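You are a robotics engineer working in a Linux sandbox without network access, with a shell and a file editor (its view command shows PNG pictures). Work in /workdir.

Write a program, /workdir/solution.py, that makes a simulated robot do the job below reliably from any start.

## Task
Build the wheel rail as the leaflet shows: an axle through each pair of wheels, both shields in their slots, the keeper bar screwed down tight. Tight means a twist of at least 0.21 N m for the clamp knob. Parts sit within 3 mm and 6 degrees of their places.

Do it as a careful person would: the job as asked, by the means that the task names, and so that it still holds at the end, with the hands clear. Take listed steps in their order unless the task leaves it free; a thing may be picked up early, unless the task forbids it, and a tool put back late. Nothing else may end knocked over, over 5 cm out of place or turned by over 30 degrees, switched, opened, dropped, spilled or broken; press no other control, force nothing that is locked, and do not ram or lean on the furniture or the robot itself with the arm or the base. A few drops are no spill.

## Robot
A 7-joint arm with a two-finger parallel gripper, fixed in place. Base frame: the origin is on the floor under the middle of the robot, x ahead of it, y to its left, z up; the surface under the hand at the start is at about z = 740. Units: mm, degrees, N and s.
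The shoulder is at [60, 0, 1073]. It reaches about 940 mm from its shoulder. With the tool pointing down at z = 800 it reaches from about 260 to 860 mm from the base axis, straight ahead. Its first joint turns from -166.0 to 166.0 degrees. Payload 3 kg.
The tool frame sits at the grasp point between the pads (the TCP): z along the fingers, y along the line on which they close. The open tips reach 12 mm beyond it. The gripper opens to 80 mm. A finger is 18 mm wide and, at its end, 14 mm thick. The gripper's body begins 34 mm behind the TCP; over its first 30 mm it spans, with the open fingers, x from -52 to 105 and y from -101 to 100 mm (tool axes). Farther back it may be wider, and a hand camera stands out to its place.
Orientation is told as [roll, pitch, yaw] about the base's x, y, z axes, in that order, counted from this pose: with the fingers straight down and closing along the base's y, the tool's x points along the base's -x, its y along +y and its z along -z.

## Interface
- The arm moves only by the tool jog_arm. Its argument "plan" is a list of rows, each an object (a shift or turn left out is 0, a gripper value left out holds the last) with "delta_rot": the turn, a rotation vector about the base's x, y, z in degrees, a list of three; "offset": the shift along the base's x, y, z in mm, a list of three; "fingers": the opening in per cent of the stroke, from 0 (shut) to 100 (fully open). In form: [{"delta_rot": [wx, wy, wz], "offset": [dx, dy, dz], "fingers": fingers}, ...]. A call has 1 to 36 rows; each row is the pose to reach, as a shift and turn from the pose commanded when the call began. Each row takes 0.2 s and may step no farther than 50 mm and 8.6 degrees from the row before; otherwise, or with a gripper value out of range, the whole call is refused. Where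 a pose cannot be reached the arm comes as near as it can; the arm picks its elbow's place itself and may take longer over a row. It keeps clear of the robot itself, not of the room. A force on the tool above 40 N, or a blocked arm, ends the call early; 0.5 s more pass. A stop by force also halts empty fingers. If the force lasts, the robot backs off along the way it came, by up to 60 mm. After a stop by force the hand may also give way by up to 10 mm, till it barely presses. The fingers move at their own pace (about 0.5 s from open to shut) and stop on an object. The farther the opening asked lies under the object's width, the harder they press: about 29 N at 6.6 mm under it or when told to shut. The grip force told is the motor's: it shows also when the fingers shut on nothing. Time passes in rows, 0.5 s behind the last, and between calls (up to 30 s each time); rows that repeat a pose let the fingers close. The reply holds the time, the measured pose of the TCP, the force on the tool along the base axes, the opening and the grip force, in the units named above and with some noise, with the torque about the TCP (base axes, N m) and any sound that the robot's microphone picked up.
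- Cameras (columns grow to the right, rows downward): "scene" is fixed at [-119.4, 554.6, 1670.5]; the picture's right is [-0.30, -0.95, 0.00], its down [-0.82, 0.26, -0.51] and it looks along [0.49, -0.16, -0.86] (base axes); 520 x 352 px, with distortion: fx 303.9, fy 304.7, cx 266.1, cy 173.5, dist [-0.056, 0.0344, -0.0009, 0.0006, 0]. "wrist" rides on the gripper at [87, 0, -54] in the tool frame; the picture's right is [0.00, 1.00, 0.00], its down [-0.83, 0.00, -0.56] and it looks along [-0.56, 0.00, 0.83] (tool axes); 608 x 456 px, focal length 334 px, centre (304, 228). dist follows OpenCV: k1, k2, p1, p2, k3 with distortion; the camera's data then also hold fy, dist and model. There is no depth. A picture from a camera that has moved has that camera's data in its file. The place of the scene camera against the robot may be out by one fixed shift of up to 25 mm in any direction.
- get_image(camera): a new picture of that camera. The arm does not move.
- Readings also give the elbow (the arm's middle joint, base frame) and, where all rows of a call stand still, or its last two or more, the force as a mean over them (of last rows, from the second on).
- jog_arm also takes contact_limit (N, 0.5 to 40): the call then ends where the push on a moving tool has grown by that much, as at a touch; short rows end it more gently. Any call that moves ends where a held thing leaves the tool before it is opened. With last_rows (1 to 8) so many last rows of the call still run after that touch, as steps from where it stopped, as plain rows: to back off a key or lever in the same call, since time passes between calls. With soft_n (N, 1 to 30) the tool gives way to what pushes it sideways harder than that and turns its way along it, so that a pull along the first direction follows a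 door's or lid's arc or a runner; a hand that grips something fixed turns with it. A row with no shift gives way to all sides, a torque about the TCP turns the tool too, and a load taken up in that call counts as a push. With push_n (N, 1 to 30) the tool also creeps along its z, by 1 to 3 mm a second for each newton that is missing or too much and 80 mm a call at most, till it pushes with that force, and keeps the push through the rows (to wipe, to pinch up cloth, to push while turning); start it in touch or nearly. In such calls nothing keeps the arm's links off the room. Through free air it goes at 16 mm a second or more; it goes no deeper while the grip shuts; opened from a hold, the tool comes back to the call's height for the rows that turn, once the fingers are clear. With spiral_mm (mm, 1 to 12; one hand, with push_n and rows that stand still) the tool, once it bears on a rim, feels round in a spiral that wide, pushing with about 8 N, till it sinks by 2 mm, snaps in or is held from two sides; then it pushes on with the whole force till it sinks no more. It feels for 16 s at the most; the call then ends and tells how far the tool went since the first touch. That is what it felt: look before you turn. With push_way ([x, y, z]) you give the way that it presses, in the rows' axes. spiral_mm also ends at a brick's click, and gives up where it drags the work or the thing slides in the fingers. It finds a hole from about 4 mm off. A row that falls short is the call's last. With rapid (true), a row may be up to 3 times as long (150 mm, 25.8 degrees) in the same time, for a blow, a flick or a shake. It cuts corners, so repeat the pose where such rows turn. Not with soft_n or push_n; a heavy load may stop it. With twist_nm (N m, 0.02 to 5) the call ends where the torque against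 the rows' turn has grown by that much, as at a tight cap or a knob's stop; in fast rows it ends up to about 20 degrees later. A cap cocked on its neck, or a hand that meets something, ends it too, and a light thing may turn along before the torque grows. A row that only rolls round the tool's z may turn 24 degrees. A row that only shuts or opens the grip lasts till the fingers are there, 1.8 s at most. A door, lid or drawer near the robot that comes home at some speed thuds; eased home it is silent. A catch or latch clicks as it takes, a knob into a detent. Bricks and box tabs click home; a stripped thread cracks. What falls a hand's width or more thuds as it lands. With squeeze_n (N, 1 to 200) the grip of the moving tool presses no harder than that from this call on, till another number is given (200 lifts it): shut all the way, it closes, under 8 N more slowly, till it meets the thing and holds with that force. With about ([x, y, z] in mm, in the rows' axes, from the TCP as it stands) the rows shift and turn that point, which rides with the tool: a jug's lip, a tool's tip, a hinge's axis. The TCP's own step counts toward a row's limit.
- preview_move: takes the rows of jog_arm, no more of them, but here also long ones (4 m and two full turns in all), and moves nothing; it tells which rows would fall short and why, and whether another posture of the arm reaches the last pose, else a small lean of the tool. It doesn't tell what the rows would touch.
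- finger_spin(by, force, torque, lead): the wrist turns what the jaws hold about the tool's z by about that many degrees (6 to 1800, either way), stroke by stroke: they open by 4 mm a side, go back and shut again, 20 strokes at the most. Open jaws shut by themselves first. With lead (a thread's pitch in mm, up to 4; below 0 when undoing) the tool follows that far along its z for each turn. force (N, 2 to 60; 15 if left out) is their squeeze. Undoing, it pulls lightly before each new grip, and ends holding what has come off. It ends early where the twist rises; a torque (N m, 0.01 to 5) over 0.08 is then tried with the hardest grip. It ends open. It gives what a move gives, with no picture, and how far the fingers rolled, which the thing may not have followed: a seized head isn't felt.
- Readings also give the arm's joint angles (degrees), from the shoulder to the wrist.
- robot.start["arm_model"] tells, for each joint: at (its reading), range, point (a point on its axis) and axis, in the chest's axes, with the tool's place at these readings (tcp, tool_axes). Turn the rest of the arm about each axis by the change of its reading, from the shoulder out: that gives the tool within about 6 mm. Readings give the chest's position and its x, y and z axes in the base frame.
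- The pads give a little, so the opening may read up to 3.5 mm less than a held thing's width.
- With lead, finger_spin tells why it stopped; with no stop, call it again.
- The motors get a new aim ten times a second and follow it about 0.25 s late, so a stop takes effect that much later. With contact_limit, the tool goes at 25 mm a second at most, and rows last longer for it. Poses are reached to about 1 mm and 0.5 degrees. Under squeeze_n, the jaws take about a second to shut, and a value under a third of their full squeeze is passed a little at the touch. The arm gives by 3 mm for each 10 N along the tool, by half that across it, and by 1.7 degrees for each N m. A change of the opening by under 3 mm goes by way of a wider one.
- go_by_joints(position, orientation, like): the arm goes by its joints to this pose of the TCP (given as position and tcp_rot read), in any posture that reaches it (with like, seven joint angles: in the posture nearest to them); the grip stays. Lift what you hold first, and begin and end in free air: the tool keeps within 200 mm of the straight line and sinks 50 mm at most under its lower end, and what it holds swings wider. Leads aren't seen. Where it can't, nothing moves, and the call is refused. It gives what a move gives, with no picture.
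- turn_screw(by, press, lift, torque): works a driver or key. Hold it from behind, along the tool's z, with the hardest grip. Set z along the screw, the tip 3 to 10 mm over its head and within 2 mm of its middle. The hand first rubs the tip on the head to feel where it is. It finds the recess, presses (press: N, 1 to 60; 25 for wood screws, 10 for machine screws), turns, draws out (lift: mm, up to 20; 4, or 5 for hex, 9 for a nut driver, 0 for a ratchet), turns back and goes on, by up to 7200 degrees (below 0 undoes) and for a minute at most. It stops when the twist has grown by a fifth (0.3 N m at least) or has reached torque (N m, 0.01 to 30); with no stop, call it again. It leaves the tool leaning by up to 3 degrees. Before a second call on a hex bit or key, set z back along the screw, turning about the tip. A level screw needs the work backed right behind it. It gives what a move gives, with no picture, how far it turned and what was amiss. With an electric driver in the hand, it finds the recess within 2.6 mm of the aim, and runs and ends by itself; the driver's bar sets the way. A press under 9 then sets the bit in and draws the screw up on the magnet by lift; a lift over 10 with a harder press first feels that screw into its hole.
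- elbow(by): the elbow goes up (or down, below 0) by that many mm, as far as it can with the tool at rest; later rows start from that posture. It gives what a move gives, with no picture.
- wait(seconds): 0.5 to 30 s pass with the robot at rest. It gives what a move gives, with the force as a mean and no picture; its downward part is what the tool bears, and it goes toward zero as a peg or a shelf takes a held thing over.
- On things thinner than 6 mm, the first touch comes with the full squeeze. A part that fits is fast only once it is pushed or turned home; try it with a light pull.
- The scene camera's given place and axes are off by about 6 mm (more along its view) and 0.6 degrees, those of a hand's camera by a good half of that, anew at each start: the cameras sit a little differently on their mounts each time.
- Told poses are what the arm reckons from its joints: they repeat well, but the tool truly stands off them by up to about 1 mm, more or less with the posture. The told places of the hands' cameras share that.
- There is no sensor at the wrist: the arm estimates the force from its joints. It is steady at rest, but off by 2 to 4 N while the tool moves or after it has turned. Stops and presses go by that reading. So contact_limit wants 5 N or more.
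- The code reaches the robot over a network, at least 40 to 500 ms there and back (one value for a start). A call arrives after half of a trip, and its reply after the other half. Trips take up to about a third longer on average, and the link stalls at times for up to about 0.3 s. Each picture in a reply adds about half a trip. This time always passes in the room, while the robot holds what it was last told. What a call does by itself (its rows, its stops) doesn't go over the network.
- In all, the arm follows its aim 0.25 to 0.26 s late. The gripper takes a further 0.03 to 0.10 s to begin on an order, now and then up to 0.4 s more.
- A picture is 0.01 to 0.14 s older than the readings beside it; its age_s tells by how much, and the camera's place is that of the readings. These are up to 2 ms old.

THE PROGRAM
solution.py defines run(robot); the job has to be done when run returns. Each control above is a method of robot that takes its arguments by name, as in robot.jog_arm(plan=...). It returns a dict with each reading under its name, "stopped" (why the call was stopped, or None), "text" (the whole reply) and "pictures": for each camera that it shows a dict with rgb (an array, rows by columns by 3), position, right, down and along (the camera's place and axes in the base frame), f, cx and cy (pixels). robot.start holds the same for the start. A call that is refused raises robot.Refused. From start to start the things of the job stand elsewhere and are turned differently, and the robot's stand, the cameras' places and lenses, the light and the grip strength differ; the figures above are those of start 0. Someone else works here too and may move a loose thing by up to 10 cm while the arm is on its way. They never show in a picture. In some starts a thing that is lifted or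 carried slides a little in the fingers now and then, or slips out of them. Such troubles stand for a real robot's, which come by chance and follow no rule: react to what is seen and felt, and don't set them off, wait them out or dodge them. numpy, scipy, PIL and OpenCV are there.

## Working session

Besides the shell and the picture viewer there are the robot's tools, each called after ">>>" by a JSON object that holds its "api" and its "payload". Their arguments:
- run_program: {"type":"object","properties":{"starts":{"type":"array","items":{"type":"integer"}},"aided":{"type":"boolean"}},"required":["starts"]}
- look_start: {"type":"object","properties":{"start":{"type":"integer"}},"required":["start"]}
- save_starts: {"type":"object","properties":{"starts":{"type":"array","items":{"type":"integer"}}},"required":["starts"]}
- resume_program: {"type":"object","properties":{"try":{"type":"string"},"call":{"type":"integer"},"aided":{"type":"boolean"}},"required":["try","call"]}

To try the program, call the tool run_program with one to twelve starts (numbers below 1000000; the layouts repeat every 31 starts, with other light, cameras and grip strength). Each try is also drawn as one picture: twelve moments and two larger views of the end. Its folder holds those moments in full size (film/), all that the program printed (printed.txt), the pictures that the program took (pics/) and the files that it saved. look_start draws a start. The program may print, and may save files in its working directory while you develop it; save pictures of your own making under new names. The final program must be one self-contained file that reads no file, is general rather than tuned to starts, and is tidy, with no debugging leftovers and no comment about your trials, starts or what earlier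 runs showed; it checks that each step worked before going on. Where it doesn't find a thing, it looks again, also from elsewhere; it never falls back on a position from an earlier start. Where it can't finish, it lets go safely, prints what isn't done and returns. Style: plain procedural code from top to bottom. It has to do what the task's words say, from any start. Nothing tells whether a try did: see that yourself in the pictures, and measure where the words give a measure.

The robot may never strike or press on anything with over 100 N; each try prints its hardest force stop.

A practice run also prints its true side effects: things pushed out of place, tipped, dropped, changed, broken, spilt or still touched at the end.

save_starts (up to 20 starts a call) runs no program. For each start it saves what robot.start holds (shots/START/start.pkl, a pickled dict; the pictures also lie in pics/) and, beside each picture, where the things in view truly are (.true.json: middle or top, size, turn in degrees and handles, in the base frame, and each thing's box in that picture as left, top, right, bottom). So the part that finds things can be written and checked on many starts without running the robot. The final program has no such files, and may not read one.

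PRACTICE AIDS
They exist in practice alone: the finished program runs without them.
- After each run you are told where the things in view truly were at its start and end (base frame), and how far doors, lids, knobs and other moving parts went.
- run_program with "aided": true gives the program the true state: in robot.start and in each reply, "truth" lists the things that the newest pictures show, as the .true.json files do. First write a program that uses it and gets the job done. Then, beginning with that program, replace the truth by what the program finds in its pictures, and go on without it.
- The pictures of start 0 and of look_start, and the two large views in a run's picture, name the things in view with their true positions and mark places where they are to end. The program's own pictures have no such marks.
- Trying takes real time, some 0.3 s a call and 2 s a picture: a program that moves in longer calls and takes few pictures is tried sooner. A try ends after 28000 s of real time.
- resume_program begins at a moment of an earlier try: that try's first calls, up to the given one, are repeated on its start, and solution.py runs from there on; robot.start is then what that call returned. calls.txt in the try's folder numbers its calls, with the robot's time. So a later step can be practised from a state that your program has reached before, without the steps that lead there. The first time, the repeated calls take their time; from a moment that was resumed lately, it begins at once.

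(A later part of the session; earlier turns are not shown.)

```bash
cd /workdir; cat src/c_motion.py src/d_find.py
```

```text
# ---------------------------------------------------------------- where the hand can be

DOWN = np.diag([-1.0, 1.0, -1.0, 1.0])
SHOULDER = np.array([60.0, 0.0, 1073.0])
WRIST_RANGE = (-105, 195)
CARRY_Z = 882
BOARD_TOPS = {'frame': 12, 'wheel tray': 8, 'axle board': 8.3, 'shield tray': 5.2}


class Trouble(Exception):
    """A step did not go as it should."""


def tool_pose(radius, bearing, z, roll, lean_x, lean_y):
    """The tool's pose from its place, roll and lean, counted round the shoulder."""
    upright = pose(radius, 0, z, roll) @ DOWN
    return pose(*SHOULDER[:2], yaw=bearing) @ moved(upright, 0, (lean_x, lean_y, 0))


def tool_numbers(tool):
    """The reverse of tool_pose."""
    bearing = heading(tool[:3, 3] - SHOULDER)
    local = inv(pose(*SHOULDER[:2], yaw=bearing)) @ tool @ DOWN
    axis = np.cross(UP, local[:3, 2])
    lean = axis / (norm(axis) + 1e-12) * np.degrees(np.arctan2(norm(axis), local[2, 2]))
    middle = np.mean(WRIST_RANGE)
    roll = middle + wrap(heading(turn(-lean) @ local[:3, 0]) - middle)
    return np.array([local[0, 3], bearing, local[2, 3], roll, lean[0], lean[1]])


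def distance_out(place):
    return norm((place[:3, 3] - SHOULDER)[:2])


def within_reach(tool):
    last_joint = tool[:3, 3] - 207 * tool[:3, 2] - SHOULDER
    along = last_joint @ tool[:3, 2]
    stretch = np.hypot(along, norm(last_joint - along * tool[:3, 2]) - 88)
    roll = tool_numbers(tool)[3]
    return 218 < stretch < 714 and norm(last_joint[:2]) > 230 and WRIST_RANGE[0] < roll < WRIST_RANGE[1]


def held():
    return [thing for thing in THINGS if thing['on'] is TOOL]


def too_near(body, other, margin):
    for (shape, place), (other_shape, other_place) in ((body, other), (other, body)):
        points = apply(inv(other_place) @ place, shape['edges'][:, 0])
        points = points[((points > other_shape['low'] - margin) & (points < other_shape['high'] + margin)).all(axis=1)]
        if len(points) and depth_outside(other_shape, points).min() < margin:
            return True
    return False


def bounds(body):
    shape, place = body
    corners = apply(place, grid(*zip(shape['low'], shape['high'])))
    return corners.min(axis=0), corners.max(axis=0)


def all_clear(movers, without, margin):
    """Whether the bodies keep the margin from all known things but those left out."""
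    boxes = [bounds(mover) for mover in movers]
    for body in bodies(without=without):
        low, high = bounds(body)
        for mover, (mover_low, mover_high) in zip(movers, boxes):
            if (mover_low < high + margin).all() and (low < mover_high + margin).all():
                if too_near(mover, body, margin):
                    return False
    return True


def floor_under(place):
    """The height of the bench, or of the board on it, under the place."""
    spot = np.array([[*place[:2, 3], STATE['bench'] + 1]])
    return STATE['bench'] + max([0] + [top for kind, top in BOARD_TOPS.items() if known(the(kind))
                                       and depth_outside(SHAPES[kind], apply(inv(where(the(kind))), spot)) < 0])


def hand_fits(tool, opening, without=(), margin=0.3):
    hand = finger_bodies(tool, opening) + [(SHAPES['hand'], tool)]
    lowest = min(apply(place, shape['edges'][:, 0])[:, 2].min() for shape, place in hand)
    return within_reach(tool) and lowest > STATE['bench'] and all_clear(hand, held() + list(without), margin)


# ---------------------------------------------------------------- moving

def note(reply):
    roll, pitch, yaw = reply['tcp_rot']
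    TOOL['pose'] = pose(*reply['position'], yaw, pitch, roll) @ DOWN
    STATE['reply'], STATE['opening'] = reply, reply['opening']


def follow(path, openings=None, **options):
    """Runs through the poses, one a row. Returns False where a touch that was asked for ends it."""
    openings = openings or [None] * len(path)
    for first in range(0, len(path), 36):
        rows = []
        for goal, opening in zip(path[first:first + 36], openings[first:]):
            rows.append({'offset': (goal - STATE['aim'])[:3, 3].tolist(),
                         'delta_rot': turn_between(STATE['aim'], goal).tolist()})
            if opening is not None:
                rows[-1]['fingers'] = min(100.0, opening / 0.8)
        note(STATE['robot'].jog_arm(plan=rows, **options))
        stopped = STATE['reply']['stopped']
        if stopped and 'left the tool' in stopped:
            note(STATE['robot'].wait(seconds=0.5))
            STATE['aim'] = TOOL['pose']
            if not held():
                return follow(path[first:], openings[first:], **options)
        reached = TOOL['pose']
        miss, miss_turn = (reached - goal)[:3, 3], turn_between(goal, reached)
        trace(len(rows), options, miss, miss_turn)  #DEV
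        astray = norm(miss) > 6 or norm(miss_turn) > 4
        STATE['aim'] = reached if stopped or astray else moved(goal, 0.3 * miss, 0.3 * miss_turn)
        for part in held():
            if STATE['opening'] < part['width'] / 3:
                part['on'], part['pose'] = part['rest']
                raise Trouble(f"the {part['kind']} has slipped out of the fingers")
        if stopped and 'contact_limit' in options:
            return False
        if stopped or astray:
            raise Trouble(f"a move fell short ({stopped or 'out of reach'})")
    return True


def line(start, goal, step):
    shift, rotation = (goal - start)[:3, 3], turn_between(start, goal)
    count = int(max(norm(shift) / step, norm(rotation) / 7.5)) + 1
    return [moved(start, shift * k / count, rotation * k / count) for k in range(1, count + 1)]


def move(goal, step=30):
    follow(line(STATE['aim'], goal, step) + [goal])


def feel(goal, force=7, step=4):
    """Goes slowly to the goal. Returns False where the tool meets something first."""
    return follow(line(STATE['aim'], goal, step), contact_limit=force)


def set_fingers(opening):
    follow([STATE['aim']] * 2, [opening] * 2)


def raised(tool, z=CARRY_Z):
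    return moved(tool, UP * max(0, z - tool[2, 3]))


def straighten_arm():
    """Brings the elbow back over the arm where it has wandered aside."""
    if abs(STATE['reply']['joint angles'][2]) > 40:
        move(raised(STATE['aim'], 950))
        reply, (_, bearing, _, roll, _, _) = STATE['reply'], tool_numbers(TOOL['pose'])
        note(STATE['robot'].go_by_joints(position=reply['position'], orientation=reply['tcp_rot'],
                                         like=[bearing, 0, 0, 130, 0, 40, -roll]))
        STATE['aim'] = TOOL['pose']
        log('straightened', reply['joint angles'], STATE['reply']['joint angles'])  #DEV


def travel(goal, opening=None):
    """Goes up, round the shoulder and down to the goal, drawing in to pass what stands in the way."""
    if not held() and STATE['reply']['grip_force'] > 5 and STATE['opening'] > 2:
        set_fingers(STATE['opening'] + 6)
    straighten_arm()
    start, end = raised(STATE['aim']), raised(goal)
    a, b = tool_numbers(start), tool_numbers(end)
    for drawn_in in (0, 60, 130, 220):
        count = 1
        while True:
            way = [tool_pose(*(a + (b - a) * t - [drawn_in * np.sin(np.pi * t), 0, 0, 0, 0, 0]))
                   for t in np.linspace(0, 1, count + 1)]
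            longest = max(max(norm((q - p)[:3, 3]) / 45, norm(turn_between(p, q)) / 8) for p, q in zip(way, way[1:]))
            if longest < 1 and count >= max(abs(b - a)[3] / 16, drawn_in / 20):
                break
            count = int(count * max(longest, 1)) + 1
        if all(hand_fits(step, 80, margin=10) for step in way[2:-2]):
            break
    path = line(STATE['aim'], start, 30) + way[1:] + line(end, goal, 30) + [goal]
    rising = len(line(STATE['aim'], start, 30))
    follow(path, [None] * rising + [None if held() else opening] * (len(path) - rising))


def approach(goal, opening):
    """Goes straight to a goal close by, else from above."""
    if norm((goal - STATE['aim'])[:3, 3]) < 45 and STATE['reply']['grip_force'] < 5:
        move(goal)
    else:
        travel(moved(goal, UP * 22), opening)
        if not feel(goal, 9):
            raise Trouble('the fingers met something on the way down')


def snap():
    picture = STATE['robot'].get_image(camera='wrist')['pictures']['wrist']
    tool = TOOL['pose'].copy()
    tool[:3, :3] = camera_axes(picture) @ STATE['told mount'][:3, :3].T
    keep(tool)  #DEV
    return make_view(picture, tool, STATE['opening'])


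def camera_axes(picture):
    return Rotation.from_matrix(np.array([picture['right'], picture['down'], picture['along']]).T).as_matrix()


def look_at(place, across=0, height=255):
    """A picture from above the place, or as near to that as the arm gets."""
    bearing = heading(place[:3, 3] - SHOULDER)
    for pitch, back in ((26, 0), (26, -60), (15, 50), (15, -110), (0, 120), (-15, 200)):
        eye = pose(*place[:2, 3], STATE['bench'] + height, bearing) @ pose(x=-back, yaw=across, pitch=pitch) @ DOWN
        tool = eye @ pose(*-STATE['mount'][:3, 3])
        if hand_fits(tool, 80, margin=8):
            travel(tool, 80)
            return snap()
    raise Trouble('a place to look at is out of reach')


def look_down_on(thing, height=255):
    """A picture from above, with a long thing's length across it."""
    place = where(thing)
    across = wrap(heading(place[:3, 0]) + 90 - heading(place[:3, 3] - SHOULDER), 180)
    return look_at(place, across * (thing['kind'] in ('frame', 'shield', 'keeper')), height)


def look_around(place):
    """Pictures of the place from three sides."""
    middle = pose(*place[:3, 3], heading(place[:3, 3] - SHOULDER))
    return [look_at(middle @ pose(x, y), height=265) for x, y in ((35, -100), (-80, 0), (35, 100))]

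# ---------------------------------------------------------------- finding everything

SURVEYS = (((450, 0), (630, -42), (630, -14), (630, 14), (630, 42)),
           ((660, 60), (660, 28), (560, 0), (660, -28), (660, -60), (450, -40), (450, 40)))
OUT_OF_SIGHT = pose(z=5000)
YAW_SPANS = {'frame': 180, 'wheel tray': 180, 'axle board': 360, 'shield tray': 360, 'leaflet': 180,
             'keeper': 180, 'knob': 1, 'wheel': 180, 'axle': 180, 'shield': 180}
RACKS = {'wheel': ('wheel tray', [pose(*slot) for slot in WHEEL_SLOTS]),
         'axle': ('axle board', [pose(*slot, yaw=90) for slot in AXLE_SLOTS]),
         'shield': ('shield tray', [pose(*slot) for slot in SHIELD_SLOTS])}


def begin(robot):
    THINGS.clear()
    note(robot.start)
    wrist, scene = (robot.start['pictures'][name] for name in ('wrist', 'scene'))
    eye = pose(*wrist['position'])
    eye[:3, :3] = camera_axes(wrist)
    mount = inv(TOOL['pose']) @ eye
    spot = np.add(scene['position'], np.multiply(scene['along'], (BENCH_Z - scene['position'][2]) / scene['along'][2]))
    STATE.update({'robot': robot, 'aim': TOOL['pose'], 'told mount': mount, 'mount': mount,
                  'bench': BENCH_Z, 'bearing': heading(spot - SHOULDER)})


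def survey(stops):
    views = []
    for radius, bearing in stops:
        travel(tool_pose(radius, STATE['bearing'] + bearing, 1100, 0, 0, 20), 80)
        views.append(snap())
    return views


def marks_of(thing):
    """The thing's own marks, and some on top of each part that it bears."""
    marks = list(SHAPES[thing['kind']]['marks'])
    for part in THINGS:
        if part['on'] is thing and not part['lost']:
            for colour, points in SHAPES[part['kind']]['marks']:
                top = points[points[:, 2] > points[:, 2].max() - 2]
                marks.append((colour, apply(part['pose'], top[::len(top) // 10 + 1]) - 3 * UP))
    return [(colour, np.c_[points[:, :2], 4 * np.round(points[:, 2] / 4)]) for colour, points in marks]


def locate(thing, views):
    """Looks for a lost thing in the views, where it was last seen and wherever its colours show."""
    kind = thing['kind']
    alike = tuple(BOARD_TOPS) if kind == 'leaflet' else ('leaflet', kind)
    yaws = STATE['bearing'] - 180 + np.arange(0, YAW_SPANS[kind], 3)
    height = -SHAPES[kind]['low'][2]
    guesses, fits = [(thing['on'], thing['pose'])], []
    for score, place in likely_places(marks_of(thing), views, bodies(things(*alike)), STATE['bench'] + height, yaws):
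        if score > 0.5:
            if kind in GRIPS:
                place[2, 3] = floor_under(place) + height
            guesses.append((None, place))
    thing['lost'] = False
    for thing['on'], thing['pose'] in guesses:
        share = fit(thing, views, level(8, 30 if kind == 'knob' else 4))
        colour = colour_share(thing, views)
        if share > 0.3 and colour > 0.5:
            fits.append((share + colour + 0.3 * bool(thing['on']), thing['on'], thing['pose']))
        log('locate', kind, share, colour, where(thing))  #DEV
    thing.update({'lost': not fits, 'least share': 0.3})
    _, thing['on'], thing['pose'] = max(fits, key=lambda result: result[0], default=(0, *guesses[0]))


def righted(kind, place):
    """Of the poses in which a part fills the same room, the most upright one."""
    up = place[2, :3]
    if kind == 'wheel':
        return place @ pose(pitch=heading(up[[2, 0]]))
    if kind == 'axle':
        return place @ pose(roll=-heading(up[[2, 1]]))
    return place @ pose(roll=180) if kind == 'shield' and up[2] < 0 else place


def any_way(kind, shift):
    """The spread for a part that may lie in any way: so much at each of its ends."""
    half = (SHAPES[kind]['high'] - SHAPES[kind]['low']) / 2
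    return np.r_[[shift] * 3, np.degrees(shift / np.sqrt(half @ half - half ** 2)).clip(0, 15)]


def locate_fallen(part, views):
    """Looks for a part that may lie in any way. Returns how well it shows, from 0 to 1."""
    kind, fits = part['kind'], [(0, where(part))]
    part.update({'lost': True, 'fallen': True})
    guesses = [place for score, place in likely_poses(kind, views) if score > 0.4]
    if kind == 'knob':
        middles = [pose(*apply(place, (0, 0, 14))) for place in guesses[:1]]
        guesses += [middle @ pose(roll=roll) @ pose(z=-14) for middle in middles for roll in (0, 180)]
        guesses = [place @ pose(yaw=yaw) for place in guesses for yaw in (0, 20, 40)]
    part.update({'lost': False, 'on': None})
    for part['pose'] in guesses:
        for shift in (5, 2):
            share = fit(part, views, any_way(kind, shift), part['pose'][:3, :3])
        fits.append((share * colour_share(part, views), part['pose']))
        log('fallen', kind, share, colour_share(part, views), righted(kind, part['pose']))  #DEV
    best, place = max(fits, key=lambda result: result[0])
    part.update({'pose': righted(kind, place), 'lost': best < 0.45})
    return best


def find(needed, views=()):
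    """Finds lost things, looking from more and more places till the needed ones are known."""
    views = list(views)
    for stops in SURVEYS[bool(views):] + ((),):
        for thing in THINGS:
            if thing['lost'] and views:
                locate(thing, views)
        missing = [thing['kind'] for thing in needed if not known(thing)]
        if not missing:
            return views
        for thing in THINGS:
            thing['lost'] |= thing['on'] is None and not views
        views += survey(stops)
    raise Trouble(f'the {missing[0]} is nowhere to be seen')


def place_camera(views):
    """Measures the camera's place on the hand by the open fingers' pads, which are dark in all views."""
    views = [dict(view, tool=np.eye(4), fingers=[]) for view in views]
    brightest = np.max([view['rgb'].mean(axis=2) for view in views], axis=0)
    dark = cv2.morphologyEx(np.uint8(brightest < 0.45 * np.median(brightest)), cv2.MORPH_OPEN, np.ones((7, 7)))
    _, _, stats, blobs = cv2.connectedComponentsWithStats(dark)
    blobs = blobs[1:][stats[1:, cv2.CC_STAT_AREA] > 1500]
    if len(blobs) < 2:
        raise Trouble('the camera does not show the fingers')
    middles = grid(2.8, both(43.6), -0.4)
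    rows, sides = [], []
    for local, pixel in zip(apply(inv(STATE['mount']), middles), project(views[0], middles)[0]):
        slope = (blobs[norm(blobs - pixel, axis=1).argmin()] - views[0]['centre']) / views[0]['f']
        rows += list(np.c_[np.eye(2), -slope])
        sides += list(local[:2] - slope * local[2])
    STATE['mount'] = STATE['mount'] @ pose(*np.linalg.lstsq(rows, sides, rcond=None)[0])
    log('blobs', inv(STATE['told mount']) @ STATE['mount'])  #DEV
    for spread in (1.5, 0.8):
        pads = {'kind': 'open pads', 'pose': np.eye(4), 'on': None}
        share = fit(pads, views, np.array([0.5, 0.5, 1, 0.001, 0.001, 0.4]) * spread, STATE['mount'][:3, :3])
        STATE['mount'] = inv(pads['pose']) @ STATE['mount']
        log('pads', share, inv(STATE['told mount']) @ STATE['mount'])  #DEV


def aim_camera():
    """Measures the frame from several sides, and with it how the camera is turned on the hand."""
    frame = the('frame')
    views = [look_down_on(frame, 275)]
    fit(frame, views, level(8, 2))
    for x, y, z, yaw, pitch in ((-70, -20, 135, 25, 0), (90, -30, 120, 90, -15), (60, 0, 135, 180, 0)):
        tool = where(frame) @ pose(x, y, z, yaw, pitch) @ DOWN
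        if hand_fits(tool, 80, margin=5):
            travel(tool)
            views.append(snap())
    for scale in (1, 0.4):
        share = fit(frame, views, level(3 * scale, scale, 2 * scale, 0.03),
                    mount_spread=np.array([0.2, 0.2, 0.2, 1, 1, 1]) * scale)
        log('calibrate', share, where(frame), inv(STATE['told mount']) @ STATE['mount'])  #DEV
    if share < 0.35:
        raise Trouble('the frame does not show where it was seen')
    STATE['bench'] = where(frame)[2, 3]


def find_everything():
    for kind in ('frame', 'wheel tray', 'axle board', 'shield tray', 'leaflet', 'keeper', 'knob', 'knob'):
        add_thing(kind, OUT_OF_SIGHT)
    for kind, (rack, slots) in RACKS.items():
        for slot in slots:
            add_thing(kind, slot, the(rack))
    views = survey(SURVEYS[0])
    balance_colours(views)
    place_camera(views)
    views = find(things(*BOARD_TOPS), views)
    aim_camera()
    for thing in THINGS:
        if known(thing) and not thing['on'] and thing['kind'] != 'frame':
            thing['pose'][2, 3] += STATE['bench'] - BENCH_Z
            loose = thing['kind'] in GRIPS
            share = fit(thing, views, level(8, 30 if thing['kind'] == 'knob' else 2, 7 if loose else 0.01))
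            log(thing['kind'], share, where(thing))  #DEV


def measure(thing, views, spread):
    """Measures the thing anew; where it doesn't show, it counts as lost."""
    before = where(thing)
    share = fit(thing, views, spread, before[:3, :3])
    log('measure', thing['kind'], share, colour_share(thing, views), inv(before) @ where(thing))  #DEV
    if share < thing['least share'] or colour_share(thing, views) < 0.3:
        set_place(thing, before, thing['on'])
        thing['lost'] = True
        raise Trouble(f"the {thing['kind']} is not where it should be")
    thing['least share'] = np.clip(0.7 * share, 0.3, 0.55) if thing['kind'] in BOARD_TOPS else 0.3
```

```bash
cd /workdir; cat src/e_work.py src/z_dev.py
```

```text
# ---------------------------------------------------------------- taking and setting down

LEANS = (0, 10, -10, 18, -18, 25, -25, 32, -32)
ROCKS = (0, 2, -2, 4, -4, 8, -8, 13, -13, 19, -19)
KNOB_GRIP_Z = 22
# For each part: the width between the fingers, the tool's pose on it, and whether it can be built in
# with that grip. A part that can only be had with another grip is first set down within easy reach.
GRIPS = {
    'wheel': [(20, pose(z=21), True)] + [(55.5, pose(yaw=90, pitch=lean) @ pose(z=3), False) for lean in LEANS],
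    'axle': [(7.3, pose(pitch=lean), lean == 0) for lean in LEANS[:5]],
    'shield': [(3.5, pose(z=20), True)],
    'keeper': [(16, pose(z=35), True)],
    'knob': [(25, pose(z=KNOB_GRIP_Z - 5, pitch=lean) @ pose(z=5), True) for lean in LEANS]
    + [(25, pose(side * short, 0, KNOB_GRIP_Z, pitch=side * 36), True) for short in (8, 13) for side in SIDES],
}
# How the hand may swing with a grip: about a round part's axis, or so that the part rocks into line.
SWINGS = {
    'wheel': [pose(pitch=lean) for lean in (0, 8, -8, 15, -15)],
    'axle': [pose(roll=lean) for lean in LEANS],
    'shield': [pose(roll=rock) for rock in ROCKS[:5]],
    'keeper': [pose(z=25, roll=rock) @ pose(z=-25) for rock in ROCKS],
    'knob': [pose(z=17 + abs(rock) / 9, yaw=yaw, roll=rock) @ pose(z=-17)
             for rock in (0, 7, -7, 13, -13, 19, -19) for yaw in (0, 15, -15)],
}


def ways_round(place, step=180):
    return [place @ pose(yaw=yaw) for yaw in range(0, 360, step)]


def plan_grip(part):
    """The first grip that the arm reaches and the hand has room for."""
    kind = part['kind']
    choices = list(product(GRIPS[kind], SWINGS[kind]))
    choices.sort(key=lambda choice: (not choice[0][2], round(norm(turn_between(np.eye(4), choice[1])))))
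    for (width, on_part, final), swing in choices:
        places = [place @ swing for place in ways_round(where(part), 60 if kind == 'knob' else 180)]
        places.sort(key=lambda place: abs(tool_numbers(place @ on_part @ DOWN)[3] - 50))
        for place, room in product(places, (14, 7)):
            tool = raised(place @ on_part @ DOWN, floor_under(place) + 12.5)
            above = tool @ pose(z=-42 if width > 50 else -22)
            if all(hand_fits(step, width + room, [part]) for step in [tool, above] + line(above, raised(above), 40)):
                return {'tool': tool, 'above': above, 'place': place, 'width': width, 'opening': width + room,
                        'final': final}
    raise Trouble(f'the hand cannot get at the {kind}')


def take(part):
    """Measures the part and grips it. Returns whether the grip will do to build it in."""
    kind, views = part['kind'], []
    spread = {'knob': (5, 5, 8, 1, 1, 30), 'keeper': (4, 4, 6, 2, 2, 1.5)}.get(kind, level(4, 2, 0.3))
    if kind in ('shield', 'keeper', 'knob') or not part['on']:
        views.append(look_down_on(part))
        measure(part, views, level(8, spread[5], 6 * (kind == 'keeper') + 0.01))
    grip = plan_grip(part)
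    travel(raised(grip['above']), 80 if kind == 'axle' else grip['opening'])
    views.append(snap())
    if part['on'] and len(views) == 1:
        measure(part['on'], views, level(5, 2))
    measure(part, views, spread)
    grip = plan_grip(part)
    if norm(turn_between(STATE['aim'], grip['above'])) > 7:
        travel(raised(grip['above']))
    path = line(STATE['aim'], grip['above'], 30) + [grip['above']]
    follow(path, [grip['opening']] * len(path))
    if not feel(grip['tool'], 9) and height_over(grip['tool']) > 2:
        raise Trouble(f'the fingers met something on the way to the {kind}')
    off = apply(inv(TOOL['pose']), grip['tool'][:3, 3])
    set_fingers(0)
    log('gripped', kind, STATE['opening'], off, tool_numbers(grip['tool']))  #DEV
    if abs(STATE['opening'] - grip['width']) > 2:
        set_fingers(grip['opening'])
        raise Trouble(f'the fingers did not get the {kind}')
    part.update({'rest': (part['on'], part['pose']), 'width': STATE['opening'],
                 'on': TOOL, 'pose': pose(off[0], 0, off[2]) @ inv(grip['tool']) @ grip['place']})
    move(moved(STATE['aim'], UP * 20), 10)
    return grip['final']


def holding(part, place):
    """The tool's pose with which the held part is at that place."""
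    return place @ inv(part['pose'])


def best_way_round(part, place, roll):
    """Of the two equal poses at a place, the one that suits the wrist best; None if the hand fits at neither."""
    places = [p for p in ways_round(place) if hand_fits(moved(holding(part, p), UP * 4), part['width'] + 5)]
    return min(places, key=lambda p: abs(tool_numbers(holding(part, p))[3] - roll), default=None)


def measure_held(part, view):
    """Measures how the part sits in the fingers, where it may have slid."""
    spread = {'wheel': (6, 0.5, 4, 0.3, 0.001, 0.3), 'axle': (3, 0.5, 1, 0.001, 2, 0.3),
              'keeper': (0.01, 0.5, 3, 0.1, 3, 0.2), 'knob': (3, 0.5, 3, 0.3, 0.3, 0.5)}[part['kind']]
    gripped, fits = part['pose'], []
    for slide in (0, 3, 6, 9):
        part['pose'] = moved(gripped, (0, 0, slide))
        fits.append((fit(part, [view], spread, TOOL['pose'][:3, :3]) - 0.05 * (slide > 0), part['pose']))
    share, part['pose'] = max(fits, key=lambda result: result[0])
    log('held', part['kind'], share, (part['pose'] - gripped)[:3, 3], turn_between(gripped, part['pose']), np.array([f[0] for f in fits]))  #DEV
    if share < 0.3:
        part['pose'] = gripped
        raise Trouble(f"the {part['kind']} sits askew in the fingers")


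def bring_over(part, support, seat, roll=90):
    """Carries the part over a seat, measures it and the support, and returns the tool's goal."""
    place = best_way_round(part, where(support) @ seat, roll)
    if place is None:
        raise Trouble(f"the hand has no room to put the {part['kind']} in")
    seat = inv(where(support)) @ place
    travel(raised(holding(part, place)))
    view = snap()
    if part['kind'] != 'shield':
        measure_held(part, view)
    measure(support, [view], level(5, 2))
    return holding(part, where(support) @ seat)


def height_over(goal):
    return (TOOL['pose'] - goal)[2, 3]


def feel_for_rim(goal, rim):
    """Rests the held shield beside its slots, which levels it in the fingers, and returns the
    height over the goal at which it does rest there."""
    beside = goal @ pose(y=5 * np.sign((goal - where(the('frame')))[:3, 3] @ goal[:3, 1]))
    move(moved(beside, UP * (rim + 14)))
    if feel(moved(beside, UP * (rim - 12)), step=2):
        raise Trouble('the shield does not meet the posts')
    log('rim', height_over(goal) - rim)  #DEV
    rim = height_over(goal)
    move(moved(beside, UP * (rim + 3)))
    return rim


def lower_into(goal, rim, depth, stir=0.0):
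    """Lowers the held part to the tool's goal, through an opening whose rim it meets so far above that.
    Where it stops short, it circles under a light push, ever wider. Returns whether it got in so deep."""
    move(moved(goal, UP * (rim + 3)))
    log('entry', inv(goal) @ TOOL['pose'])  #DEV
    for radius in (stir, 1.2, 2, 3):
        if radius:
            top = min(height_over(goal), rim + 0.5)
            follow([moved(goal, radius * min(1, 0.4 + t) * turn(UP * 1440 * t)[:, 0] + UP * (top - 0.5 - 3.5 * t))
                    for t in np.linspace(0, 1, 25)], contact_limit=14)
        feel(moved(goal, -UP))
        log('lowered', radius, height_over(goal))  #DEV
        if height_over(goal) < max(rim - depth, 1.5):
            return True
    return False


def let_go(part, on, room=5):
    set_place(part, where(part), on)
    follow([raised(STATE['aim'], TOOL['pose'][2, 3])] * 3, [None, None, part['width'] + room])


def set_down(part):
    """Puts the held part into the nearest free slot of its rack or, if it has none, back where it stood."""
    kind = part['kind']
    if kind not in RACKS:
        on, rest = part['rest']
        goal = holding(part, where(on) @ rest if on else rest)
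        travel(moved(goal, UP * 20))
        feel(moved(goal, -UP * 8))
        let_go(part, on, 10)
        return
    rack, slots = the(RACKS[kind][0]), RACKS[kind][1]
    others = [where(other) for other in things(kind) if other is not part and known(other)]
    roll = tool_numbers(TOOL['pose'])[3]
    for slot in sorted(slots, key=lambda slot: distance_out(where(rack) @ slot)):
        place = where(rack) @ slot
        if all(norm((other - place)[:3, 3]) > 30 for other in others) and best_way_round(part, place, roll) is not None:
            goal = bring_over(part, rack, slot, roll)
            rim = feel_for_rim(goal, 16) if kind == 'shield' else {'wheel': 9, 'axle': 5}[kind]
            if lower_into(goal, rim, {'wheel': 6, 'axle': 3, 'shield': 12}[kind], 1.8 * (kind == 'shield')):
                let_go(part, rack, 10)
                part['pose'] = slot
                return
    raise Trouble(f'there is no place to set the {kind} down')


# ---------------------------------------------------------------- wheels, shields and keeper

def leave_in_frame(part, room=5):
    part['placed'] = True
    let_go(part, the('frame'), room)


def put_wheel(wheel, seat):
    if not lower_into(bring_over(wheel, the('frame'), seat @ pose(z=1.5)), 33, 24):
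        raise Trouble('the wheel does not go into its cradle')
    leave_in_frame(wheel)


def put_shield(shield, seat):
    """The ribs stop the fingers, so the shield slides the last bit by itself."""
    goal = bring_over(shield, the('frame'), seat @ pose(z=8.5))
    if not lower_into(goal, feel_for_rim(goal, 19.9), 17, stir=1.8):
        raise Trouble('the shield does not go into its slots')
    leave_in_frame(shield)


def put_keeper(keeper, seat):
    """The wheels stop the fingers, so the keeper slides the last bit by itself."""
    if not lower_into(bring_over(keeper, the('frame'), seat @ pose(z=8)), 7.3, 4, stir=1.5):
        raise Trouble('the keeper does not go over the studs')
    leave_in_frame(keeper, 3.5)


def check_seated(part, seat):
    """Looks whether the part sits in its seat; if not, it is to be taken again."""
    kind = part['kind']
    if kind == 'wheel' and norm((STATE['aim'] - where(part))[:2, 3]) < 10:
        move(raised(STATE['aim']))
        view = snap()
    else:
        view = look_down_on(the('frame'), 275)
    part['pose'] = seat
    measure(the('frame'), [view], level(5, 2))
    part['placed'] = False
    measure(part, [view], level(4, 2, 4) if kind == 'wheel' else (2, 2, 4, 0.5, 1, 0.5))
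    ends = grid(both(SHAPES[kind]['high'][0]), 0, 0)
    if abs(apply(part['pose'], ends) - apply(seat, ends)).max() > (4 if kind == 'wheel' else 3):
        raise Trouble(f'the {kind} is not in its seat')
    part.update({'placed': True, 'pose': seat})


# ---------------------------------------------------------------- axles

NUDGES = ((0, 0), (0, -1), (1.2, 0), (-1.2, 0), (0, 1), (2.4, -0.5), (-2.4, -0.5), (0, -2), (0, 2))
RIB_STOP = 50


def plan_axle(axle, seat):
    """Where the axle starts, in the frame's axes: from either side, its tail lifted if need be."""
    frame = where(the('frame'))
    for lift, home in product((0, 3, 5), ways_round(seat)):
        start = home @ pose(x=34, pitch=-lift) @ pose(x=46)
        place = best_way_round(axle, frame @ start, 0)
        if place is not None and all_clear([(SHAPES['axle'], place)], things('frame', 'wheel', 'axle'), 1):
            return inv(frame) @ place, lift
    raise Trouble('there is no room beside the frame to push the axle in')


def axle_home(axle, seat):
    """The axle's seat, with its x towards the side that the axle comes from."""
    return max(ways_round(where(the('frame')) @ seat), key=lambda home: (inv(home) @ where(axle))[0, 3])


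def slide_axle(axle, home, lift=0):
    """Slides the held axle in till the fingers are at the rib, shifting it a little where it catches.
    Returns whether it went in."""
    start = STATE['aim']
    flat = moved(start, 0, home[:3, 1] * lift)
    on_axle = apply(flat, axle['pose'][:3, 3] * [0, 1, 1])
    end = moved(flat, apply(home, (RIB_STOP, 0, 0)) - on_axle)
    for aside, up in NUDGES:
        nudge = home[:3, 1] * aside + UP * up
        if lift:
            feel(moved(start, nudge - home[:3, 0] * 12), 12)
        feel(moved(end, nudge), 12)
        short = (TOOL['pose'] - end)[:3, 3] @ home[:3, 0]
        log('axle in', aside, up, short)  #DEV
        if short < 3:
            return True
        move(start if lift else moved(end, home[:3, 0] * (short + 5)), 5)
    return False


def put_axle(axle, seat):
    start, lift = plan_axle(axle, seat)
    goal = bring_over(axle, the('frame'), start, 0)
    move(moved(goal, UP * 13))
    feel(goal)
    if not slide_axle(axle, axle_home(axle, seat), lift):
        move(goal, 5)
        raise Trouble('the axle does not go into the first wheel')
    leave_in_frame(axle, 8)


def push_axle_home(axle, seat):
    """Takes the axle by its tail to lead it through the second wheel, then pushes on its end."""
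    home = axle_home(axle, seat)
    facing = min(ways_round(home), key=lambda way: abs(tool_numbers(way @ DOWN)[3] - tool_numbers(STATE['aim'])[3]))

    def at(distance, up=0):
        return moved(facing @ DOWN, home[:3, 0] * distance + UP * up)

    def out(place):
        return (inv(home) @ place)[0, 3]

    tail = out(where(axle)) + 46
    approach(at(max(tail - 14, RIB_STOP)), 15)
    if tail > 70:
        set_fingers(0)
        if abs(STATE['opening'] - axle['width']) < 2:
            axle['on'], axle['pose'] = TOOL, inv(at(tail - 14)) @ home @ pose(x=tail - 46)
            if not slide_axle(axle, home):
                axle['placed'] = False
                move(at(113), 5)
                raise Trouble('the axle does not go into the second wheel')
        let_go(axle, the('frame'), 8)
    move(at(out(where(axle)) + 60))
    set_fingers(0)
    feel(at(54.8, 2), 15)
    short = out(TOOL['pose']) - 54.8
    log('axle home', short)  #DEV
    set_place(axle, home @ pose(x=short), the('frame'))
    move(at(59 + short, 2))
    if short > 1.5:
        raise Trouble('the axle does not go home')


# ---------------------------------------------------------------- knobs

THREAD_PITCH = 1.0
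THREAD_LENGTH = 6.1


def put_knob(knob, seat):
    if not lower_into(bring_over(knob, the('frame'), seat @ pose(z=THREAD_LENGTH, yaw=30), 120), 5.2, 2.7):
        raise Trouble('the knob does not go onto its stud')
    place = STATE['aim'] @ knob['pose']
    follow([holding(knob, place @ pose(yaw=-angle)) for angle in np.linspace(7.5, 60, 8)])
    knob['strokes'] = 1
    leave_in_frame(knob, 12)


def tighten_knob(knob, seat):
    """Turns the knob home in sixths of a turn, as wider strokes would meet the keeper's leg.
    It is tight when it stands against the full grip, so that its lobes force the jaws apart."""
    tools = [place @ DOWN for place in ways_round(where(the('frame')) @ seat @ pose(z=KNOB_GRIP_Z, yaw=30))]
    start = min(tools, key=lambda tool: abs(tool_numbers(tool)[3] - 120))

    def at(*angles):
        gap = max(0, THREAD_LENGTH - THREAD_PITCH * knob['strokes'] / 6)
        return [moved(start, UP * gap, -UP * angle) for angle in angles]

    new_grip, openings = (60, 60, 40, 20, 0, 0, 0), [None] + [37] * 5 + [0]
    approach(at(60)[0], 37)
    if 'FAST' in globals(): return  #DEV
    while knob['strokes'] + 3 <= 6 * (THREAD_LENGTH - 0.8) / THREAD_PITCH:
        knob['strokes'] += 3
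        follow(3 * at(*new_grip, 20, 40, 60), 3 * (openings + [0] * 3))
        log('spun', knob['strokes'], STATE['opening'])  #DEV
        if abs(STATE['opening'] - knob['width']) > 1.2:
            break
    tight = False
    while not tight and knob['strokes'] < 70 and STATE['opening'] > 20:
        knob['strokes'] += 1
        follow(at(*new_grip), openings)
        for angle in (20, 40, 60):
            before = STATE['opening']
            follow(at(angle - 13, angle - 6, angle))
            log('turned', knob['strokes'], angle, STATE['opening'], STATE['reply']['torque'][2])  #DEV
            tight = STATE['opening'] > max(before + 0.4, knob['width'] + 1.2)
            if tight:
                break
    let_go(knob, the('frame'), 12)
    log('released', STATE['reply']['torque'][2])  #DEV
    knob['pose'] = seat
    view = look_down_on(knob, 200)
    measure(the('frame'), [view], level(5, 2))
    knob['placed'] = tight
    measure(knob, [view], level(1.5, 30, 7))
    knob['placed'] = tight or (knob['pose'] - seat)[2, 3] < THREAD_LENGTH - 1
    if not tight:
        knob['strokes'] = 40
        raise Trouble('the knob does not get tight')


# ---------------------------------------------------------------- the job

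STEPS = ([('wheel', pose(x, y, 43.3), put_wheel, check_seated) for x in STATIONS for y in (19.8, -19.8)]
         + [('axle', pose(x, 0, 44.4, yaw=-90), put_axle, push_axle_home) for x in STATIONS]
         + [('shield', pose(0, y, 35), put_shield, check_seated) for y in (50.55, -50.55)]
         + [('keeper', pose(z=28.7), put_keeper, check_seated)]
         + [('knob', pose(x, 0, 33.2), put_knob, tighten_knob) for x in both(STUD_X)])


def do_step(robot, kind, seat, put, finish):
    """Builds one part in, going on after any trouble from the state that it left. Returns whether it is in."""
    part = min((thing for thing in things(kind) if not thing['placed']),
               key=lambda thing: (not known(thing), distance_out(where(thing))))
    for attempt in range(8):
        try:
            if held() and attempt % 3 == 2:
                set_down(part)
            find([the('frame'), part])
            if not part['placed']:
                if not held() and not take(part):
                    set_down(part)
                    continue
                put(part, seat)
            finish(part, seat)
            return True
        except (Trouble, robot.Refused) as trouble:
            print(f'Trouble: {trouble}.')
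            log('TROUBLE', trouble, TOOL['pose'], STATE['opening']); snap()  #DEV
    return False


def clear_hand(robot):
    """Sets down what the hand may hold, and lifts it clear of the work."""
    for part in held():
        try:
            set_down(part)
        except (Trouble, robot.Refused):
            set_place(part, where(part), None)
            feel(moved(STATE['aim'], UP * (STATE['bench'] - STATE['aim'][2, 3])))
            set_fingers(part['width'] + 10)
    move(raised(STATE['aim'], 960))


def run(robot):
    done = 0
    try:
        if 'RESUME' in globals(): done = resume(robot)  #DEV
        begin(robot)
        find_everything()
        while done < len(STEPS) and do_step(robot, *STEPS[done]):
            done += 1
            log('==== DONE', done, STEPS[done - 1][0])  #DEV
        clear_hand(robot)
    except (Trouble, robot.Refused) as trouble:
        print(f'Trouble: {trouble}.')
    missing = [step[0] for step in STEPS[done:]]
    print('Not built in: ' + ', '.join(missing) if missing else 'The wheel rail is built.')

import pickle as _pk, time as _tm
_N = [0]
def _f(a):
    if isinstance(a, np.ndarray):
        if a.shape == (4, 4): a = np.r_[a[:3, 3], Rotation.from_matrix(a[:3, :3]).as_euler('xyz', degrees=True)]
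        return '[' + ' '.join('%.2f' % x if abs(x) < 10 else '%.1f' % x for x in a) + ']'
    return '%.2f' % a if isinstance(a, (float, np.floating)) else str(a)
def log(*a):
    s = '%.0f ' % STATE['reply']['clock'] + ' '.join(map(_f, a))
    open('log.txt', 'a').write(s + '\n')
def trace(n, options, miss, miss_turn):
    r = STATE['reply']
    extra = [l for l in r['text'].split('\n') if l.split(':')[0] not in ('clock','position','tcp_rot','ft_force','torque','opening','grip_force','joint angles','elbow','chest position','chest axes',"joints allow a turn about the tool's z of") and 'mean f' not in l]
    log('    .', n, options or '', TOOL['pose'][:3, 3], miss, miss_turn, r['ft_force'], r['torque'][2], r['opening'], r['grip_force'], [int(q) for q in r['joint angles']], extra or '')
def keep(tool):
    _N[0] += 1
    log('  pic', _N[0])
    _pk.dump({'tool': tool, 'opening': STATE['opening'], 'state': {k: v for k, v in STATE.items() if k not in ('robot', 'reply', 'views')}, 'things': THINGS, 'TOOL': TOOL}, open('v%03d.pkl' % _N[0], 'wb'))
def resume(robot):
    import base64
    d = _pk.loads(base64.b64decode(RESUME))
    STATE.update(d['state']); THINGS[:] = d['things']; STATE['robot'] = robot
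    for t in THINGS:
        if t['on'] and t['on']['id'] == -1: t['on'] = TOOL
    note(robot.jog_arm(plan=[{}]))
    for t in THINGS: t.setdefault('placed', t.get('done', False)); t.setdefault('least share', 0.3)
    globals().update(begin=lambda r: 0, find_everything=lambda: 0)
    return globals().get('DONE', sum(t['placed'] for t in THINGS))
```

```bash
cd /workdir; for f in dev/build.py dev/fast.py dev/resume.py dev/ed.py dev/lib.py dev/drops.py /tmp/t.py /tmp/probe.py dev/t_find.py dev/t_plan.py; do echo "### $f"; cat $f; done; ls runs | tail -30; nproc
```

```text
### dev/build.py
import glob,sys,re
final='final' in sys.argv
s=''.join(open(f).read() for f in sorted(glob.glob('/workdir/src/*.py')) if not(final and 'z_dev' in f))
if final: s=''.join(l for l in s.splitlines(True) if '#DEV' not in l)
for a in sys.argv[1:]:
    if a.endswith('.py'): s+=open(a).read()
open('/workdir/solution.py','w').write(s);compile(s,'s','exec');print(len(s.splitlines()))
### dev/fast.py
FAST=1
### dev/resume.py
"""python dev/resume.py 014_start19 PIC [extra.py] -> builds solution.py, prints the call number"""
import sys,base64,os
run,n=sys.argv[1],int(sys.argv[2])
open('/tmp/res.py','w').write('RESUME=%r\n'%base64.b64encode(open(f'/workdir/runs/{run}/v{n:03d}.pkl','rb').read()))
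os.system('python /workdir/dev/build.py /tmp/res.py '+' '.join(sys.argv[3:]))
import glob
L=[l for l in open(f'/workdir/runs/{run}/calls.txt') if 'get_image' in l and 'scene' not in l]
t=float([l for l in open(f'/workdir/runs/{run}/log.txt') if l.strip().endswith(f'pic {n}')][0].split()[0])
print(min(L,key=lambda l:abs(float(l.split()[1])-t)))
### dev/ed.py
def sub(*pairs):
    import glob
    for a,b in zip(pairs[::2],pairs[1::2]):
        key=a[0] if isinstance(a,tuple) else a
        hits=[f for f in sorted(glob.glob('/workdir/src/*.py')) for _ in range(open(f).read().count(key))]
        if len(hits)!=1: print('!! SKIPPED',len(hits),key[:70]);continue
        s=open(hits[0]).read()
        if isinstance(a,tuple):
            i=s.index(a[0]);j=s.index(a[1],i+1) if a[1] else len(s);s=s[:i]+b+s[j:]
        else: s=s.replace(a,b)
        open(hits[0],'w').write(s)
### dev/lib.py
import pickle,time,glob,sys
t0=time.time()
for f in sorted(glob.glob('/workdir/src/[a-y]_*.py')): exec(compile(open(f).read(),f,'exec'))
np.set_printoptions(precision=2,suppress=True,linewidth=170)
def old(path,corr=True):
    d=pickle.load(open(path,'rb'));p=d['pic']
    N=np.eye(4);a=np.radians(34.2);N[:3,:3]=np.array([[0,1,0],[-np.cos(a),0,-np.sin(a)],[-np.sin(a),0,np.cos(a)]]).T;N[:3,3]=86.6,0,-53.6
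    T=np.eye(4);T[:3,:3]=Rotation.from_matrix(np.array([p['right'],p['down'],p['along']]).T).as_matrix()@N[:3,:3].T;T[:3,3]=d['p']
    STATE.setdefault('mount',N@moved(np.eye(4),[-1.66,2.92,-.46],[.34,.1,-.09]) if corr else N);STATE.setdefault('finger margin',1 if corr else 5)
    v=make_view(p,T,d['opening']);v['truth']=d['truth'];return v
def ps(m): return np.r_[m[:3,3],Rotation.from_matrix(m[:3,:3]).as_euler('xyz',degrees=True)]
def draw(view,things=None,sc=2,crop=None,fingers=False):
    im=cv2.resize((255*(view['rgb'][:,:,::-1]/255)**.75).astype('B'),None,fx=sc,fy=sc,interpolation=cv2.INTER_CUBIC)
    px=[visible_edges(t,view)[1] for t in (THINGS if things is None else things)]
    if fingers:
        for s,p in view['fingers']:
            P=apply(p,s['edges'][:,0]);px.append(project(view,P[~hidden(P,camera(view)[:3,3],view['fingers'])])[0])
    for x,y in np.vstack(px+[np.zeros((0,2))]): cv2.circle(im,(int((x+.5)*sc),int((y+.5)*sc)),int(sc>=2),(255,0,255),-1)
    im=im[::-1,::-1]
    if crop: im=im[int(crop[1]*sc):int(crop[3]*sc),int(crop[0]*sc):int(crop[2]*sc)]
    return im
def mont(ims,cols,out='a'):
    h=max(i.shape[0] for i in ims);w=max(i.shape[1] for i in ims)
    ims=[cv2.copyMakeBorder(np.ascontiguousarray(i),0,h-i.shape[0],0,w-i.shape[1],0) for i in ims]
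    while len(ims)%cols: ims.append(ims[0]*0)
    cv2.imwrite('/workdir/view/'+out+'.png',np.vstack([np.hstack(ims[i:i+cols]) for i in range(0,len(ims),cols)]))
def tune(kind,build,par,pairs,steps=(1,.4,.15),spread=None,axes=None):
    """pairs: (thing, views). coordinate search on sizes"""
    def score(p,w):
        SHAPES[kind]=make_shape(build(**p),step=1.2);s=[]
        for t,vs in pairs:
            for u,_ in pairs: u['lost']=u.get('solo') and u is not t
            for v in vs:
                P,q,n=visible_edges(t,v)
                if len(P): g=edge_profiles(v,q,n,3);k=np.exp(-.5*(np.arange(-6,7)/2/w)**2);s.append(np.sqrt(g+3)@k/k.sum())
        return np.concatenate(s).mean()
    for st,w in zip(steps,(1.2,.6,.3)):
        for rep in range(2):
            score(par,w)
            if spread:
                for t,vs in pairs:
                    for u,_ in pairs: u['lost']=u.get('solo') and u is not t
                    t['share']=fit(t,vs,spread)
            b=score(par,w)
            for k in par:
                for d in (st,-st):
                    n=0
                    while n<5 and (s:=score({**par,k:par[k]+d},w))>b: b=s;par[k]+=d;n+=1
                    if n: break
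    score(par,w);print(kind,{k:round(v,2) for k,v in par.items()})
    for t,_ in pairs: print('  ',ps(t['pose']),round(t.get('share',0),2))
import json,os
def load(run,n,state=True):
    run=glob.glob(f'/workdir/runs/{run}')[0]
    d=pickle.load(open(f'{run}/v{n:03d}.pkl','rb'))
    fs=sorted(glob.glob(run+'/pics/*_wrist.png'));fs=[f for f in fs if not os.path.basename(f).startswith('000')]
    v=make_view({'rgb':cv2.imread(fs[n-1])[:,:,::-1],'f':333.8,'cx':304,'cy':228},d['tool'],d['opening'])
    if state:
        STATE.clear();STATE.update(d['state']);THINGS[:]=d['things'];TOOL['pose']=d['TOOL']['pose']
        for t in THINGS:
            if t['on'] and t['on']['id']==-1: t['on']=TOOL
    return v
def log(*a): print(*[ps(x) if getattr(x,'shape',0)==(4,4) else round(x,2) if isinstance(x,float) else x for x in a])
### dev/drops.py
def drops(kinds=None, pat='020_*'):
    out=[]
    for run in sorted(glob.glob('/workdir/runs/'+pat)):
        for l in open(run+'/log.txt'):
            w=l.split()
            if len(w)>1 and w[1]=='DROP' and (not kinds or w[2] in kinds): out.append((os.path.basename(run),w[2],int(w[3]),int(w[4]),int(w[5]),eval(l[l.index('['):])))
    return out
### /tmp/t.py
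exec(open('dev/lib.py').read());exec(open('dev/drops.py').read())
ims=[];L=[]
def log(*a): L.append('%d/%d'%(a[2]*100,a[3]*100))
for run,kind,i,k,n,tr in drops(sys.argv[1:]):
    V=[load(run,m) for m in (n-2,n-1,n)];p=THINGS[i];t0=time.time();L.clear()
    b=locate_fallen(p,V);c=apply(where(p),(SHAPES[kind]['high']+SHAPES[kind]['low'])/2)
    t=min(tr,key=lambda t:norm(c-t[0]),default=([0,0,0],0,0))
    print(run[4:],kind,'%.2f %.0fs'%(b,time.time()-t0),ps(where(p)).round(),(c-t[0]).round(1),t[1:],*L)
    v=max(V,key=lambda v:len(visible_edges(p,v)[0]));q=np.array([608,456])-project(v,[c])[0][0];q=q.clip([100,100],[508,356])
    ims.append(draw(v,[p],2,(q[0]-100,q[1]-100,q[0]+100,q[1]+100)) if kind not in('shield','keeper') else draw(v,[p],.8))
mont(ims,4)
### /tmp/probe.py

def run(robot):
    begin(robot)
    find_everything()
    rng = np.random.default_rng(int(STATE['reply']['position'][0]*10))
    if abs(STATE['bearing']) < 20:
      for az, leans in ((0,(22,30,38,46,54)),(30,(30,42)),(55,(36,))):
       for lean in leans:
        T = tool_pose(680, 55, 880, 0, 0, 0)
        d = T[:3,:3] @ np.array([np.cos(np.radians(az)), np.sin(np.radians(az)), 0])
        T = moved(T, 0, np.cross(UP, d) * lean)
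        try:
            travel(T, 0)
            n = T[:3,:3].T @ -UP
            box = (grid((-52,105),both(101),(-64,-34)) @ n).max(); fin = (grid(both(9),both(14),12) @ n).max()
            move(moved(T, UP*(740+max(box,fin)+12-880)))
            feel(moved(T, UP*(745-880)), 6, 2)
            n = TOOL['pose'][:3,:3].T @ -UP
            print('az',az,'lean',lean,'n',n.round(3),'height %.1f box %.1f fingers %.1f'%(TOOL['pose'][2,3]-740,box,fin))
            move(raised(STATE['aim']))
        except Trouble as e: print(az,lean,e)
    for kind in ('wheel','axle','knob','shield','keeper'):
        try:
            part = min(things(kind), key=lambda t: distance_out(where(t)))
            take(part)
            k = rng.integers(0,5)
            a = STATE['aim']; b = raised(a); d = (where(the('frame'))-a)[:3,3]*[1,1,0]
            path = line(a,b,30)+line(b,moved(b,d/norm(d)*170),45)
            part['on'], part['pose'] = part['rest']
            rows=[{'offset':(g-a)[:3,3].tolist(),'fingers':0 if i<=k else (part['width']+6)/.8} for i,g in enumerate(path[:k+3])]
            robot.jog_arm(plan=rows); note(robot.wait(seconds=1)); STATE['aim']=TOOL['pose']
            part['lost']=True
            look_around(where(part))
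            tr=[(t['centre'],t['yaw'],t['tilt']) for t in STATE['reply'].get('truth',[]) if kind in t['name'] and 'board' not in t['name'] and 'frame' not in t['name']]
            log('DROP',kind,part['id'],k,_N[0],tr)
        except Trouble as e: print(kind,e)
### dev/t_find.py
exec(open('dev/lib.py').read())
import re
_log=log
def log(*a): L.append(a)
def survey(s): raise Trouble('more')
for run in sys.argv[1:]:
    run=os.path.basename(run)
    load(run,len(glob.glob(f'runs/{run}/v*.pkl'))and 10);ref=[where(t) for t in THINGS[:8]]
    vs=[load(run,n) for n in range(1,6)];THINGS.clear();L=[]
    for kind in ('frame', 'wheel tray', 'axle board', 'shield tray', 'leaflet', 'keeper', 'knob', 'knob'): add_thing(kind, pose())
    for kind, (rack, slots) in RACKS.items():
        for slot in slots: add_thing(kind, slot, the(rack))
    balance_colours(vs);place_camera(vs);t0=time.time()
    try: find(things(*BOARD_TOPS),vs)
    except Trouble as e: print(e)
    out=[]
    for k in ('frame', 'wheel tray', 'axle board', 'shield tray', 'leaflet', 'keeper', 'knob'):
        out.append(' '.join('%d/%d'%(a[2]*100,a[3]*100) for a in L if a[:2]==('locate',k) and a[2]))
    print(run[9:],'%.0fs'%(time.time()-t0),[int(min(norm((where(t)-r)[:3,3]) for r in ref)) for t in THINGS[:8]],' | '.join(out))
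### dev/t_plan.py
exec(open('dev/lib.py').read())
def stretch(tool):
    lj = tool[:3, 3] - 207 * tool[:3, 2] - SHOULDER; al = lj @ tool[:3, 2]
    return np.hypot(al, norm(lj - al * tool[:3, 2]) - 88)
for run in sys.argv[1:]:
    run=os.path.basename(run);load(run,10)
    for t in THINGS: t.setdefault('placed',False)
    out=[]
    for kind in ('wheel','axle','shield','keeper','knob'):
        for p in sorted(things(kind),key=lambda t:distance_out(where(t))):
            t0=time.time()
            try:
                g=plan_grip(p);n=tool_numbers(g['tool'])
                if norm(n[4:])>1 or not g['final']: out.append('%s r%d roll%d lean(%d,%d) s%d %s %.1fs'%(kind,n[0],n[3],n[4],n[5],stretch(g['tool']),'' if g['final'] else 'RELAY',time.time()-t0))
            except Trouble as e: out.append('FAIL %s r%d %.1fs'%(kind,distance_out(where(p)),time.time()-t0))
            p['lost']=True
    print(run,' | '.join(out))
016_start1
016_start13
016_start15
016_start20
016_start27
016_start28
016_start3
016_start4
016_start5
016_start6
016_start7
016_start8
017_start3
018_start9
019_start0
019_start1
019_start13
019_start27
019_start28
019_start3
019_start6
019_start9
020_start10
020_start11
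020_start14
020_start17
020_start18
020_start2
020_start21
020_start9
2
```

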